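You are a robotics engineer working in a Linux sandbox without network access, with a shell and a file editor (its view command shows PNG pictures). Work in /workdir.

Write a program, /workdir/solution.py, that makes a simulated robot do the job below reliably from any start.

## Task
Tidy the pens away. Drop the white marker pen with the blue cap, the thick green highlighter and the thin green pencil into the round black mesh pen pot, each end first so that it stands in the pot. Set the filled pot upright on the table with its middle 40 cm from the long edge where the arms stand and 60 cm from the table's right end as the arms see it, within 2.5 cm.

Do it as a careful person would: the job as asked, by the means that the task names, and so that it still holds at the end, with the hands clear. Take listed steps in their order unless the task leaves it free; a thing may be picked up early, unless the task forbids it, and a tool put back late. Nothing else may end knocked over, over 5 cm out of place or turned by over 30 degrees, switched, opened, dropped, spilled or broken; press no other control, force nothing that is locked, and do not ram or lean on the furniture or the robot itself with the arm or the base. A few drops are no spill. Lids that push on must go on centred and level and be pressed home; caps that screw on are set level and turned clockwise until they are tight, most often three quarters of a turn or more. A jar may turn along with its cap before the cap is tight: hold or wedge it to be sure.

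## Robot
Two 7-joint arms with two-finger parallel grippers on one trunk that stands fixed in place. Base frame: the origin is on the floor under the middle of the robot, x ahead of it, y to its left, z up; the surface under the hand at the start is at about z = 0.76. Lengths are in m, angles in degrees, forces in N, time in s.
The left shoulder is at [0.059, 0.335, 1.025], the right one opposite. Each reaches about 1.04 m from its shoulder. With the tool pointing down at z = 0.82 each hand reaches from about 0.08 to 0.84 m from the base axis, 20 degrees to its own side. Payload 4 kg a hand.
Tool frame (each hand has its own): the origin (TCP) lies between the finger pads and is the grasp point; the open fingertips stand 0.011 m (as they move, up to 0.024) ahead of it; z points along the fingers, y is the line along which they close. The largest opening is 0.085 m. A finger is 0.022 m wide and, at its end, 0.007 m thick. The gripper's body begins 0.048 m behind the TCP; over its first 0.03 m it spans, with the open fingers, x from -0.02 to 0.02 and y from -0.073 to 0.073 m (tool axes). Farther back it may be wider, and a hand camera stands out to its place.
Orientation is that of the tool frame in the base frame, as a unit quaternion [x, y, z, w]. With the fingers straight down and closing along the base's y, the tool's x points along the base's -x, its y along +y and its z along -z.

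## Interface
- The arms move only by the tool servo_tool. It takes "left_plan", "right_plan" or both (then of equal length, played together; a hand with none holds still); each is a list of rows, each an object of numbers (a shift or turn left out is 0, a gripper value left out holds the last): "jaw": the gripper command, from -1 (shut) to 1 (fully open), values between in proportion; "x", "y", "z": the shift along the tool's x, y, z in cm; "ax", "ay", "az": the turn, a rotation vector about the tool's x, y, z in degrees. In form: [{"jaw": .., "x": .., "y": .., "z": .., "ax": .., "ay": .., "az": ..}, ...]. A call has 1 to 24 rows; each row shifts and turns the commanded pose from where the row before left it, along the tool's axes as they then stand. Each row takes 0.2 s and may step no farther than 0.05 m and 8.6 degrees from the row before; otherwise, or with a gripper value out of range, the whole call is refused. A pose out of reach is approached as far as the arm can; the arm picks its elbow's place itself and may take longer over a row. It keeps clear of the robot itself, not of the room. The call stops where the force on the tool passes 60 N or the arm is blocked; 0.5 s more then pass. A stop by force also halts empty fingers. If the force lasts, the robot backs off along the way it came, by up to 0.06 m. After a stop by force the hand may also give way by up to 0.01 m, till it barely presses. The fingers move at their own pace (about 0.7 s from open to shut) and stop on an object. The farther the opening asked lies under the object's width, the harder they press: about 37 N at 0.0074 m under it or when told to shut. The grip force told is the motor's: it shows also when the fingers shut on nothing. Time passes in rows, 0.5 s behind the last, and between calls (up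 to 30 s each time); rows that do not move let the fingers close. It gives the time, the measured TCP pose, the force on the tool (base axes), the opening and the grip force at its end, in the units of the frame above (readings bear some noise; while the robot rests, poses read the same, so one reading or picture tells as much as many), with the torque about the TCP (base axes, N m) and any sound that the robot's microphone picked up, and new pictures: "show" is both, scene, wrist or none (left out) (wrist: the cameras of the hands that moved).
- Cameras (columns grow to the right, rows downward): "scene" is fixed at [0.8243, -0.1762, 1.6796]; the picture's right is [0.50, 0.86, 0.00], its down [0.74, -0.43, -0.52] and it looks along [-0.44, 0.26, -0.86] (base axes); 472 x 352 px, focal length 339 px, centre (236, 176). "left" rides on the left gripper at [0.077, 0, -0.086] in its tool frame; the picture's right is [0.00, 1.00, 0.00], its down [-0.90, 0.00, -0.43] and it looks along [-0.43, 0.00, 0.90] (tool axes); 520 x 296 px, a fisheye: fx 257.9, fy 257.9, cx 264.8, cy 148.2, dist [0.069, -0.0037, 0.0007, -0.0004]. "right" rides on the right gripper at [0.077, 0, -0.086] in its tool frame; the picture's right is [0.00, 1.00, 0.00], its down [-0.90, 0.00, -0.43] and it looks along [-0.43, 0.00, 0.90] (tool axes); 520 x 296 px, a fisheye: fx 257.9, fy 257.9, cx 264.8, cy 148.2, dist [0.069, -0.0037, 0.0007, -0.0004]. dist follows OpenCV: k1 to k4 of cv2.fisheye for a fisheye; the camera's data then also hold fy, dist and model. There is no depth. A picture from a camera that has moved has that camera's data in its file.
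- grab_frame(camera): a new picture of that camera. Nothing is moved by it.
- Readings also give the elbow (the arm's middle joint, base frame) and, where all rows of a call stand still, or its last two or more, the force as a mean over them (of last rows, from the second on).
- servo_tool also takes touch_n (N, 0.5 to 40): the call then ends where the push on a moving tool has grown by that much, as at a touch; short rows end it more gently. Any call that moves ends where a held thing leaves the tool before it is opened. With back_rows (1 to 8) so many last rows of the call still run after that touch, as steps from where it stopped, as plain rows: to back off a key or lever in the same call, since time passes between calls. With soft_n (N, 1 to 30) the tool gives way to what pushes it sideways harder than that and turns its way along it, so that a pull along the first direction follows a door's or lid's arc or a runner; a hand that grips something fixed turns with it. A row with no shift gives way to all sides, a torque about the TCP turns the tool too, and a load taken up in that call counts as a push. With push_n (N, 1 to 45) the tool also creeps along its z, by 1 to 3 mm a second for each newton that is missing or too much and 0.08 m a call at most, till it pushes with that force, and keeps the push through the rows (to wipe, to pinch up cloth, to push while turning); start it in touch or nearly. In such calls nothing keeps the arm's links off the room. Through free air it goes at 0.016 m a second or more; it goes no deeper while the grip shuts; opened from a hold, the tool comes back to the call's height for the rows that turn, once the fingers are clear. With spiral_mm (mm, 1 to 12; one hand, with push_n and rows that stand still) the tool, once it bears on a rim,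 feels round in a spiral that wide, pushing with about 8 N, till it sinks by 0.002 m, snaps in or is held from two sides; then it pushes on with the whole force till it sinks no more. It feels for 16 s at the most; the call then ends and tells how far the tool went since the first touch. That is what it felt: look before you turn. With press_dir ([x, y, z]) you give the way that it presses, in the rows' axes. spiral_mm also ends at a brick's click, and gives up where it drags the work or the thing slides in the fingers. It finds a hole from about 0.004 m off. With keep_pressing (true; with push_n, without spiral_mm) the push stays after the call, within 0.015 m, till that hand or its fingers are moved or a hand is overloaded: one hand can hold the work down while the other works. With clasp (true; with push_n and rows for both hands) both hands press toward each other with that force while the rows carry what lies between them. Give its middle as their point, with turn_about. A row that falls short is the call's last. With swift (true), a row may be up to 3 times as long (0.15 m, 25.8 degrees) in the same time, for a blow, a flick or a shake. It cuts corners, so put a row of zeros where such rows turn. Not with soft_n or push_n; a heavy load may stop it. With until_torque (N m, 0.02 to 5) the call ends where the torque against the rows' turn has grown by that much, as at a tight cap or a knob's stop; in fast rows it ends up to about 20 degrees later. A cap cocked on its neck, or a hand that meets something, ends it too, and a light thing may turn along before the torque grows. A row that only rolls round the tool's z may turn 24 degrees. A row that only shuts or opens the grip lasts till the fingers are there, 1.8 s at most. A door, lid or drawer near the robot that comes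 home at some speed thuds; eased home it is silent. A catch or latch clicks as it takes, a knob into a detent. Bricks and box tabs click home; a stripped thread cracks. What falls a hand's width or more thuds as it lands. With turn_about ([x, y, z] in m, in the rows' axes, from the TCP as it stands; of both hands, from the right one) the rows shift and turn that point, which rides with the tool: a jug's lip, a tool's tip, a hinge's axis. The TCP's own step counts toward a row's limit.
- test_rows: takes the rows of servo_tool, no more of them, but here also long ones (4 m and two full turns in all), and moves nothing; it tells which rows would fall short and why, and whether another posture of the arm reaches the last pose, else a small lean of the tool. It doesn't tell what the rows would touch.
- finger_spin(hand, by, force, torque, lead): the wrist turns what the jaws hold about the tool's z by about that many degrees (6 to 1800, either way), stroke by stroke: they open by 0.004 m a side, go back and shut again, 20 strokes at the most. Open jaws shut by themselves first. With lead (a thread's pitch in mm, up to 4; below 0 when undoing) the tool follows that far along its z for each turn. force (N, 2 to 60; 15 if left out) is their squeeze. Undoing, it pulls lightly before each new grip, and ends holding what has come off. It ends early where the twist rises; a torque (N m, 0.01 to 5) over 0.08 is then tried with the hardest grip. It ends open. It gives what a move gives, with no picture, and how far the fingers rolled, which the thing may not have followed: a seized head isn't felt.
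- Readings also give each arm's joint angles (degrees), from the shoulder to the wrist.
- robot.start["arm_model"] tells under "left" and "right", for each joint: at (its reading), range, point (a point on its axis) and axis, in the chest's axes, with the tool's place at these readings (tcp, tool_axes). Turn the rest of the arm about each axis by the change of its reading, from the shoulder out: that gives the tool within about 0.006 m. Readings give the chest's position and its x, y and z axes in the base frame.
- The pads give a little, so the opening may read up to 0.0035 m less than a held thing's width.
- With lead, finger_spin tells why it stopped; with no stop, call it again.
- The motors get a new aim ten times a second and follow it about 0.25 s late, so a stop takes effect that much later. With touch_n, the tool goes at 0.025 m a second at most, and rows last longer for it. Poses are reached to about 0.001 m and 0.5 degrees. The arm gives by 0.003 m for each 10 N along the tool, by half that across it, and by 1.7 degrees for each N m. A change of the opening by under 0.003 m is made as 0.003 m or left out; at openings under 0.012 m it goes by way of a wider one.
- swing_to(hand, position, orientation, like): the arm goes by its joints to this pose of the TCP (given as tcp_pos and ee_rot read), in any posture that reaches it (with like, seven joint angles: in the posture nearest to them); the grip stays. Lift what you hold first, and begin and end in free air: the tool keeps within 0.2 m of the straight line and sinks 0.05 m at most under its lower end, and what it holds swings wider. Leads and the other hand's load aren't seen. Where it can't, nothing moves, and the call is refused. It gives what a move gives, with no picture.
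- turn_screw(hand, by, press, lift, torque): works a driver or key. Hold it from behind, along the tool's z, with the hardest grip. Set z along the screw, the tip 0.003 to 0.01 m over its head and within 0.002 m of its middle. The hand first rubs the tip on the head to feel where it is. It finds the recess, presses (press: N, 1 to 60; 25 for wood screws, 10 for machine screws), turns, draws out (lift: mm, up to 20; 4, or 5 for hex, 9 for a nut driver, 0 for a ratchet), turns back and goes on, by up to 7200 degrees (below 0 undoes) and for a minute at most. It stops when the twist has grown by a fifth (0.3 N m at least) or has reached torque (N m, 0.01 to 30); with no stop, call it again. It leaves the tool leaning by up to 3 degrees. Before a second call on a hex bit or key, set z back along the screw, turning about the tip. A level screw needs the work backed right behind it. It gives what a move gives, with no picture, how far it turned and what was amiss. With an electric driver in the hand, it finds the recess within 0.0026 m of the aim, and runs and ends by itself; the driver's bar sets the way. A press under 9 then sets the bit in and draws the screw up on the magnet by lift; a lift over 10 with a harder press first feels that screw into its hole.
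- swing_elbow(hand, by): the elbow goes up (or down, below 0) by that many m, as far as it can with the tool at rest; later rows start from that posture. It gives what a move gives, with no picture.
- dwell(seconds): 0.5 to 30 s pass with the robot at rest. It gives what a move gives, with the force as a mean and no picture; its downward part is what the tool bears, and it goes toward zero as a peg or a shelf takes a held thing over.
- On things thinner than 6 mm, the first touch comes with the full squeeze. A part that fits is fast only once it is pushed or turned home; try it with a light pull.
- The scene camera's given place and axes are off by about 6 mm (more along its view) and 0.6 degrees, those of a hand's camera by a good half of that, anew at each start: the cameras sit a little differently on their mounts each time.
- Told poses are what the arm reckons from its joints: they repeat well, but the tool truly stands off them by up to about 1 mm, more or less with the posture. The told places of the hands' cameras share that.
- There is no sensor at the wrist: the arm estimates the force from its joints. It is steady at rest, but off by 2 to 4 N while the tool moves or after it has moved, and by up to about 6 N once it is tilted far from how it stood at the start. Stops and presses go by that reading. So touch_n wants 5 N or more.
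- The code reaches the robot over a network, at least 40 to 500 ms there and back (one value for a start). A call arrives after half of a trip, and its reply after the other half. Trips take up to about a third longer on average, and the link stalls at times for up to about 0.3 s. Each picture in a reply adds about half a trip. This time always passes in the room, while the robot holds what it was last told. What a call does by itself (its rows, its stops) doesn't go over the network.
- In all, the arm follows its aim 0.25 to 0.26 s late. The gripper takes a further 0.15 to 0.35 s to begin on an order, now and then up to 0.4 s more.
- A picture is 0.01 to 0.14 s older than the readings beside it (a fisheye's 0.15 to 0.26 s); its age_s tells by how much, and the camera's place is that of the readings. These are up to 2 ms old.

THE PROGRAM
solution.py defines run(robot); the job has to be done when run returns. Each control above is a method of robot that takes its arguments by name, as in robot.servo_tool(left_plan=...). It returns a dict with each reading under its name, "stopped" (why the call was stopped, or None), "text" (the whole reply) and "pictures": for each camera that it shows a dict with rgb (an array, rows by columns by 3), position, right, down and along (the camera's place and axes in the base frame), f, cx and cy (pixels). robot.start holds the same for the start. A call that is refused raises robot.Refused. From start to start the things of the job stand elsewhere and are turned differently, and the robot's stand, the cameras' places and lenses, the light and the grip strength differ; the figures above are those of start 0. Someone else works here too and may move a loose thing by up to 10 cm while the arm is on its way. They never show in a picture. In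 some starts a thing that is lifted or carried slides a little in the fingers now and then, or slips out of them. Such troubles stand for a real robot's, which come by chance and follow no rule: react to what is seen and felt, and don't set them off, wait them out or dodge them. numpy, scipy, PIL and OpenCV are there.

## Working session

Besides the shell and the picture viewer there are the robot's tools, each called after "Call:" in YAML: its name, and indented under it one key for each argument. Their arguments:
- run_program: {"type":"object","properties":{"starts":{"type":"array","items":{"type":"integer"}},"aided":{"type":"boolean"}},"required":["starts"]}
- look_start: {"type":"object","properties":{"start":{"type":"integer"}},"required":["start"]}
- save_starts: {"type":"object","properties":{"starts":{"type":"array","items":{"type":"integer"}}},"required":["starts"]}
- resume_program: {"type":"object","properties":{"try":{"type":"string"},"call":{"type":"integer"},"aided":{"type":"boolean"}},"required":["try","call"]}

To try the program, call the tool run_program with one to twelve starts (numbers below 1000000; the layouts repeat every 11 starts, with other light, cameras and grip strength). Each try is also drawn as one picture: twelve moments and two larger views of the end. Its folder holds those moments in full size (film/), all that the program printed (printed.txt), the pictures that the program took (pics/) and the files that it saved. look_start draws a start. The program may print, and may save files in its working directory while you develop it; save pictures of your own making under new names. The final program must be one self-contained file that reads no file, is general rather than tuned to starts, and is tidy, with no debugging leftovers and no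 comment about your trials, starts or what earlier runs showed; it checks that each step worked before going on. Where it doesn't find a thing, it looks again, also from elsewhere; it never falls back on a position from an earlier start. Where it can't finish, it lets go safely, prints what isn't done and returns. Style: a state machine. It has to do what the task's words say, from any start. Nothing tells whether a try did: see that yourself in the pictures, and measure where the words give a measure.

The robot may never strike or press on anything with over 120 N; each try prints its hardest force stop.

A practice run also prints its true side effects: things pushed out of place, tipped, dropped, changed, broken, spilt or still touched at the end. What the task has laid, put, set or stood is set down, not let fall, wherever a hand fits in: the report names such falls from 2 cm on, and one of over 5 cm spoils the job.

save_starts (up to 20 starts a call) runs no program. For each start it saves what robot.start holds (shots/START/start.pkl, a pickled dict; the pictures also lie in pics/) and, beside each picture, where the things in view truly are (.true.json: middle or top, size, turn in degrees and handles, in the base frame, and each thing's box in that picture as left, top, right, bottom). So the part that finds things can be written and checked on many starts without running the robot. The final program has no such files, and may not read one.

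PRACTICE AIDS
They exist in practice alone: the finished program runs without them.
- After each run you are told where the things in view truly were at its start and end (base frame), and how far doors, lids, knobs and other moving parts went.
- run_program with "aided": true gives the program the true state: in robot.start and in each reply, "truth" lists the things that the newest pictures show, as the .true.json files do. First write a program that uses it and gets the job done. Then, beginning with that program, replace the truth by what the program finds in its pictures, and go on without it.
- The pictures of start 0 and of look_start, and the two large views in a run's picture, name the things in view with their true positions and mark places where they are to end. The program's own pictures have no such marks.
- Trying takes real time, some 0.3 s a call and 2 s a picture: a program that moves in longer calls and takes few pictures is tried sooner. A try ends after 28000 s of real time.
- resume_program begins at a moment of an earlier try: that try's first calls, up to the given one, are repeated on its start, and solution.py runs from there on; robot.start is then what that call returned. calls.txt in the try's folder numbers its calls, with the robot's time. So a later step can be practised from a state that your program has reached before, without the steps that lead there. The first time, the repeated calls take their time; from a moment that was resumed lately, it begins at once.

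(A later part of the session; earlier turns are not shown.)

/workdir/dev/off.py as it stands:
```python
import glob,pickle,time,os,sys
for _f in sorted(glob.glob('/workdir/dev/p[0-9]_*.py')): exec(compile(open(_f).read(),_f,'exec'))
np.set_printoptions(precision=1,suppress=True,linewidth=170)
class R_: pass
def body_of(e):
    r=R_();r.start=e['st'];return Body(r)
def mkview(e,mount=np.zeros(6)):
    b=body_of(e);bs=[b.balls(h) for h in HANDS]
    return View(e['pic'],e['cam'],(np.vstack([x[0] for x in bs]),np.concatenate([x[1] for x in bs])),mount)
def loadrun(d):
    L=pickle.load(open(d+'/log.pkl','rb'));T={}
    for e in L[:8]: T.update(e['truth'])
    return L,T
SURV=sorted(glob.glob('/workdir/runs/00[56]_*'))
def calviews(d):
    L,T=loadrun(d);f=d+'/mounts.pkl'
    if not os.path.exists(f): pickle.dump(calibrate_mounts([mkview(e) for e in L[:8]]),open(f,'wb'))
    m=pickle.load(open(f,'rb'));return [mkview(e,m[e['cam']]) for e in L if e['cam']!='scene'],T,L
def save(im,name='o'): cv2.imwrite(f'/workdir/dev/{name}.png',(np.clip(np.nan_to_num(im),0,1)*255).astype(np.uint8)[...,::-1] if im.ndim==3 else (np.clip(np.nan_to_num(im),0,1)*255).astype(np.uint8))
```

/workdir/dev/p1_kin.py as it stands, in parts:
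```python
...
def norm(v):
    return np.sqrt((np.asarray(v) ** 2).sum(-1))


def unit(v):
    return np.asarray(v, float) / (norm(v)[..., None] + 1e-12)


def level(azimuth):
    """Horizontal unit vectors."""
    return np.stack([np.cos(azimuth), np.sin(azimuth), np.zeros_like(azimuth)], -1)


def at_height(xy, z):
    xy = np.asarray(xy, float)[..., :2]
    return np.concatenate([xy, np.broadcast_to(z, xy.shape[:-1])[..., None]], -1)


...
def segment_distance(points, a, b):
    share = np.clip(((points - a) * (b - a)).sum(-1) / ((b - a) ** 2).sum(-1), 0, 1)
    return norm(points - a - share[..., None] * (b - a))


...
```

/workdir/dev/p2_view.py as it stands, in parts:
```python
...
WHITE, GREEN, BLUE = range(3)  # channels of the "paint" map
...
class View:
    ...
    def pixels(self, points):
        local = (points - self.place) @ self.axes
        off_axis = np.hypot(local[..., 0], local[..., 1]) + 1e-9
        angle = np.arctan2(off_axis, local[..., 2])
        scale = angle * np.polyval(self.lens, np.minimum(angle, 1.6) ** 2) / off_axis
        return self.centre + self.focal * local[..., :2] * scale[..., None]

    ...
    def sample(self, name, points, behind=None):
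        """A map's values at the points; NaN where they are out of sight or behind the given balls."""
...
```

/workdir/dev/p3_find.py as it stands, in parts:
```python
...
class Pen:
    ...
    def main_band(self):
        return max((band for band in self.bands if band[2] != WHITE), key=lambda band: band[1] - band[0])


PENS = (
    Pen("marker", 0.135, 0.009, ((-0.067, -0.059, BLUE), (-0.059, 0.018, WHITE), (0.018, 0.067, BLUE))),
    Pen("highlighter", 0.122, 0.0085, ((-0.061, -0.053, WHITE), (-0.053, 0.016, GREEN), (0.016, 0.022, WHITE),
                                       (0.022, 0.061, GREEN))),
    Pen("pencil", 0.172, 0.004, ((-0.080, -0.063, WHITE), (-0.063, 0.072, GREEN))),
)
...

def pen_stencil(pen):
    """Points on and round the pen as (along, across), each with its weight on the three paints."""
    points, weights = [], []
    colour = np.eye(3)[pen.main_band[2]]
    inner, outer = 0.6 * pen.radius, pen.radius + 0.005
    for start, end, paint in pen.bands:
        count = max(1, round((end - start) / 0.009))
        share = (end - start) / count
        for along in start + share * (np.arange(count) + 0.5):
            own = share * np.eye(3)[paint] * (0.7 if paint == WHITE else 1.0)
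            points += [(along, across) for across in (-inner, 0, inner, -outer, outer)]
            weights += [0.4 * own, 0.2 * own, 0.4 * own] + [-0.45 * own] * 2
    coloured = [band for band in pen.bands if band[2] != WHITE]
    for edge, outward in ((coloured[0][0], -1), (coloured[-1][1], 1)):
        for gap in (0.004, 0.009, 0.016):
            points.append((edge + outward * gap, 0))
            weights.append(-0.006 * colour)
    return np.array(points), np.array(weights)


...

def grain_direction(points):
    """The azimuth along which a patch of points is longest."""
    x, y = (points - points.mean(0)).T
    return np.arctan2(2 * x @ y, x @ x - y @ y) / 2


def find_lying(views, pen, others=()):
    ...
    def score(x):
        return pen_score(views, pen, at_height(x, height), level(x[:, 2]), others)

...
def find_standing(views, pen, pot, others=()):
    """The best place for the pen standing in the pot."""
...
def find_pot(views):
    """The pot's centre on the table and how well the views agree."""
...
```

View /workdir/dev/o.png

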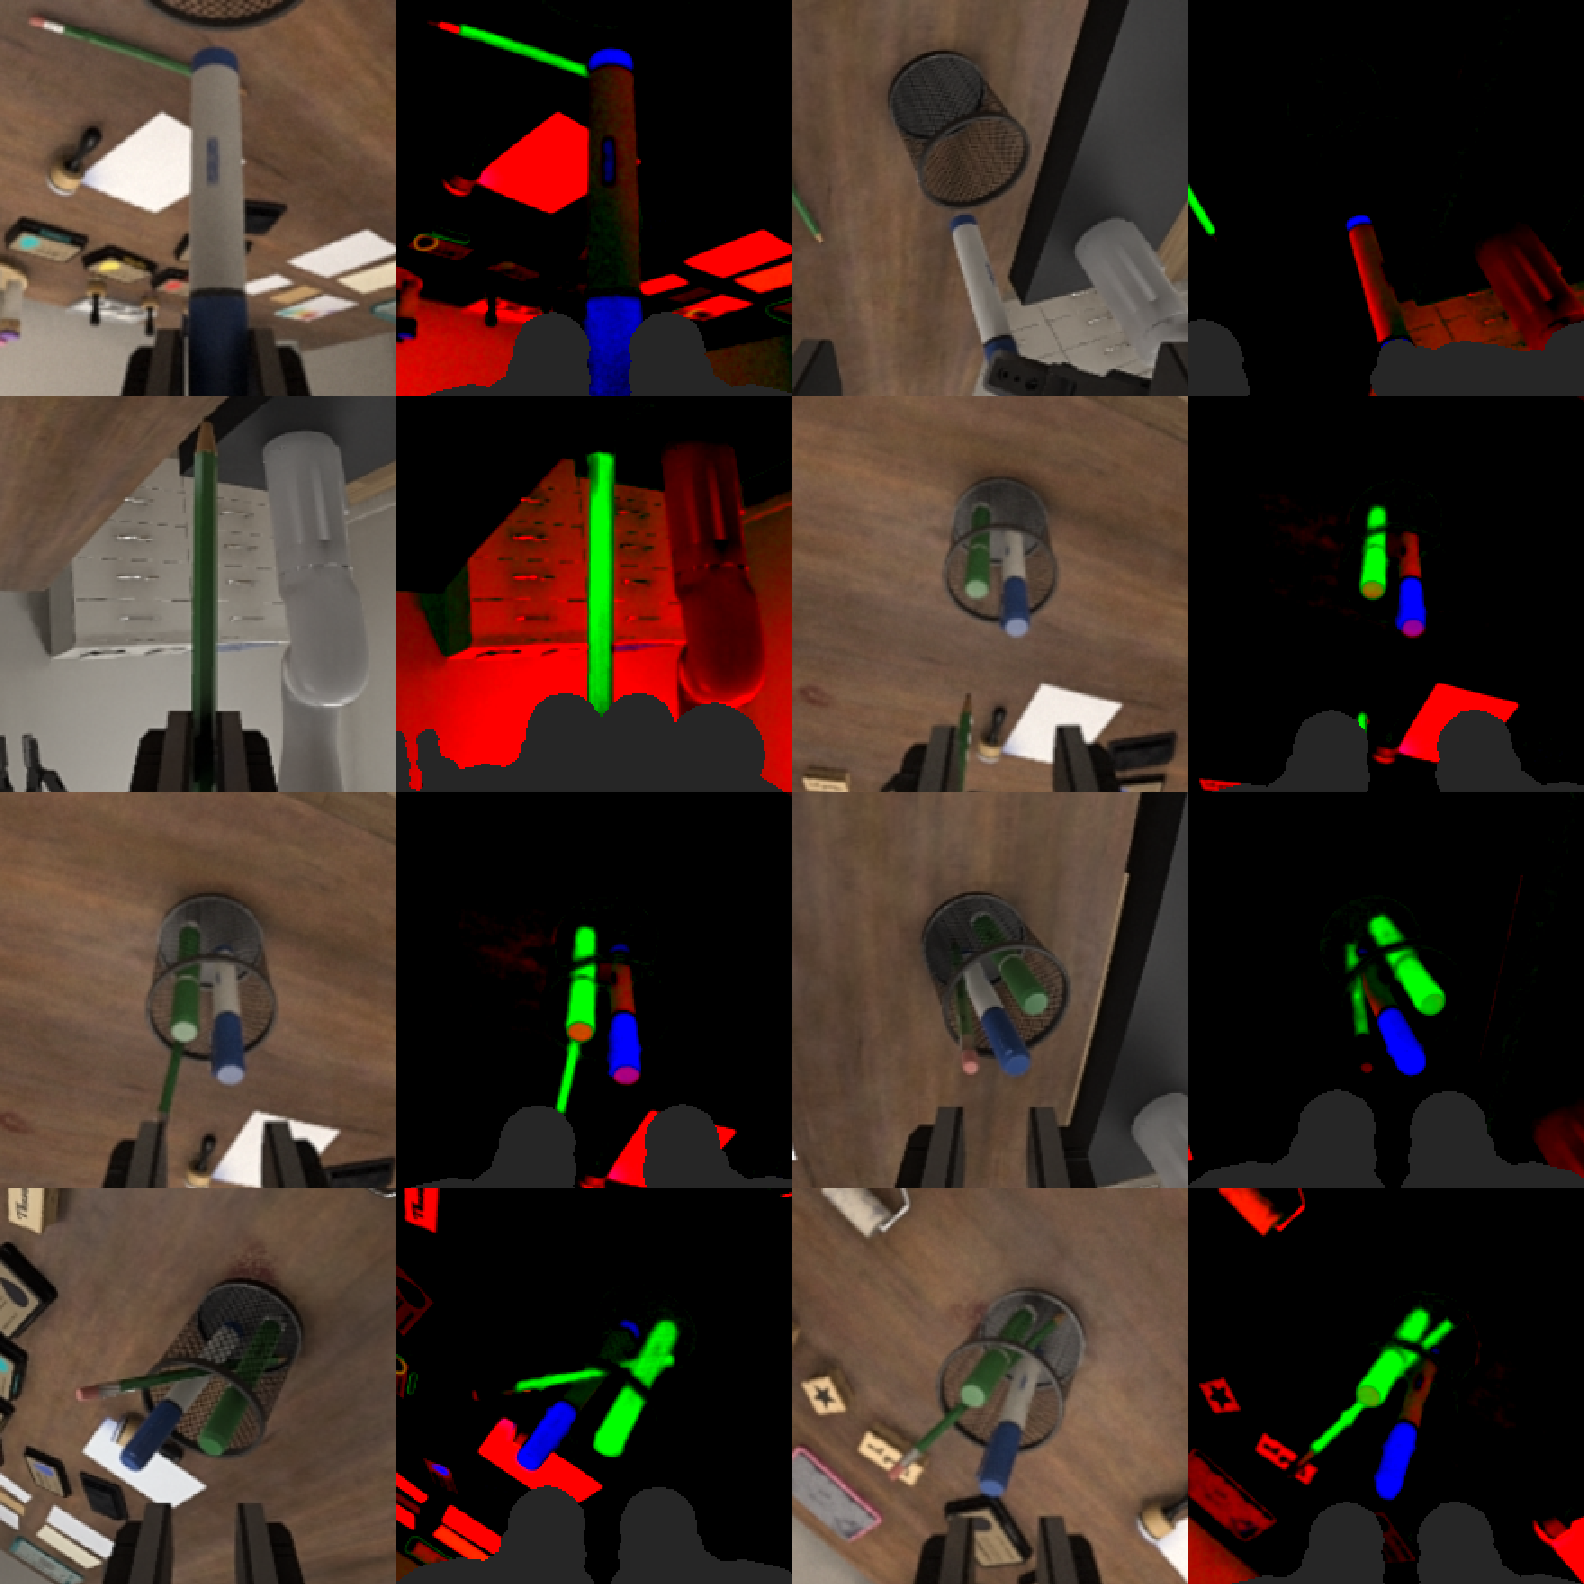

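```bash
cd /workdir/dev && python - <<'EOF'
p='/workdir/dev/p3_find.py';s=open(p).read()
a=s.index('def pen_stencil(pen):');b=s.index('def grain_direction')
s=s[:a]+'''def pen_stencil(pen, white):
    """Points on and round the pen as (along, across, beyond which end), with their weights on the paints."""
    points, weights = [], []
    colour = np.eye(3)[pen.main_band[2]]
    inner, outer = 0.5 * pen.radius, pen.radius + 0.005
    for start, end, paint in pen.bands:
        count = max(1, round((end - start) / 0.009))
        for along in start + (end - start) * (np.arange(count) + 0.5) / count:
            own = np.eye(3)[paint] * (white * (end - start) if paint == WHITE else max(end - start, 0.016)) / count
            points += [(along, across, 0) for across in (-inner, 0, inner, -outer, outer)]
            weights += [0.35 * own, 0.3 * own, 0.35 * own] + [-0.45 * own] * 2
    coloured = [band for band in pen.bands if band[2] != WHITE]
    for edge, outward in ((coloured[0][0], -1), (coloured[-1][1], 1), (pen.main_band[0], -1)):
        for gap in (0.004, 0.009, 0.016):
            points.append((edge + outward * gap, 0, outward))
            weights.append(-0.005 * colour)
    points, first = np.unique(points, axis=0, return_index=True)
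    return points, np.array(weights)[first]


def pen_score(views, pen, middle, axis, others=(), white=0.0):
    """How well the views show the pen in each given place, from 0 to 1.

    A point counts a little if no view shows it or if it lies on the pixels of the other pens. White parts
    weigh as asked: they are bright only where they face upward.
    """
    stencil, weights = pen_stencil(pen, white)
    worth = np.clip(weights, 0, None).sum(1)
    gain, seen = 0.1 * 0.2 * worth, 0.1
    for view in views:
        across = np.cross(axis, unit(middle - view.place))
        end_face = pen.radius * np.sqrt(np.clip(norm(across) ** -2 - 1, 0, 4))
        along = stencil[:, 0] + stencil[:, 2] * end_face[:, None]
        points = middle[:, None] + along[..., None] * axis[:, None] + stencil[:, 1:2] * unit(across)[:, None]
        value = (view.sample("paint", points) * weights).sum(-1)
        for other in others:
            value[covered_by(view, other, points)] = np.nan
        trust = np.minimum(1, (0.4 / norm(middle - view.place)) ** 2)[:, None]
        gain = gain + trust * np.nan_to_num(value)
        seen = seen + trust * np.isfinite(value)
    return (gain / seen).sum(1) / worth.sum()


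def covered_by(view, sighting, points):
    """Which points lie on the same pixels as the sighted pen."""
    first, last = view.pixels(sighting.ends)
    width = view.focal[0] * (sighting.pen.radius + 0.003) / norm(sighting.middle - view.place)
    return segment_distance(view.pixels(points), first, last) < width


'''+s[b:]
s=s.replace("return pen_score(views, pen, at_height(x, height), level(x[:, 2]), others)","return pen_score(views, pen, at_height(x, height), level(x[:, 2]), others, white=0.7)")
open(p,'w').write(s)
EOF
cat > t3.py <<'EOF'
exec(open('off.py').read())
np.set_printoptions(precision=2)
TN = {'marker': 'marker pen', 'highlighter': 'highlighter', 'pencil': 'pencil'}
for d in sys.argv[1:]:
    views,T,L=calviews(d)
    idx=[i for i,e in enumerate(L) if e['tag'].startswith('inspect')]
    groups=[]
    for i in idx:
        if groups and groups[-1][-1]==i-1: groups[-1].append(i)
        else: groups.append([i])
    for g in groups:
        tr={}
        for i in g: tr.update(L[i]['truth'])
        vs=[views[i] for i in g];pot,sc=find_pot(vs);found=[];out=[]
        for pen in PENS:
            s=find_standing(vs,pen,pot,found);t=tr.get(TN[pen.name])
            inn=t is not None and t['centre'][2]>0.8
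            if inn: found.append(s)
            out.append('%s %s %.2f %s'%(pen.name[:4],'IN ' if inn else 'out',s.score,np.round(1000*(s.middle-t['centre'])).astype(int) if inn else ''))
        print(d[-10:],g,'pot %.2f'%sc,' | '.join(out))
EOF
python t3.py ../runs/008_start0; cat c4.py
```

```text
008_start0 [14, 15] pot 0.57 mark IN  0.81 [3 0 0] | high out 0.20  | penc out 0.21 
008_start0 [22, 23] pot 0.65 mark IN  0.79 [ 3 -1  1] | high IN  0.86 [ 1 -1  5] | penc out 0.22 
008_start0 [30, 31] pot 0.62 mark IN  0.72 [-3  0  1] | high IN  0.84 [-1  1  2] | penc IN  0.45 [-8 -3  2]
008_start0 [35, 36] pot 0.58 mark IN  0.77 [ 2 -1  1] | high IN  0.79 [1 1 9] | penc IN  0.39 [ 3  1 14]
exec(open('off.py').read())
NM={'marker':'marker pen','highlighter':'highlighter','pencil':'pencil'}
for d in SURV:
    V,T,L=calviews(d);t0=time.time();out=[d[-7:]]
    p,q=find_pot(V);out.append(f"pot {(p-T['pen pot']['centre'])[:2]*1000} {q:.2f}");t1=time.time()
    for pen in PENS:
        s=find_lying(V,pen);t=T[NM[pen.name]]
        out.append(f"| {(s.middle-t['centre'])[:2]*1000} {np.degrees(wrapped(np.arctan2(s.axis[1],s.axis[0])-np.radians(t['yaw']))):.1f} {s.score:.2f}")
    t2=time.time();top=np.array(T['craft table']['top'])
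    for pt,o,span,true in (((0.42,-0.15,TABLE_Z),np.pi,0.9,top[0]-0.425),((0.50,-0.50,TABLE_Z),-np.pi/2,0.40,top[1]-0.9)):
        r=find_table_edge(V,np.array(pt),o,span);k=0 if o>0 else 1
        out.append('E None' if r is None else f"E {(r[0][k]-true)*1000:.1f} {np.degrees(r[1][1-k]):.1f}")
    print(*out,f't {t1-t0:.1f} {t2-t1:.1f} {time.time()-t2:.1f}')
```

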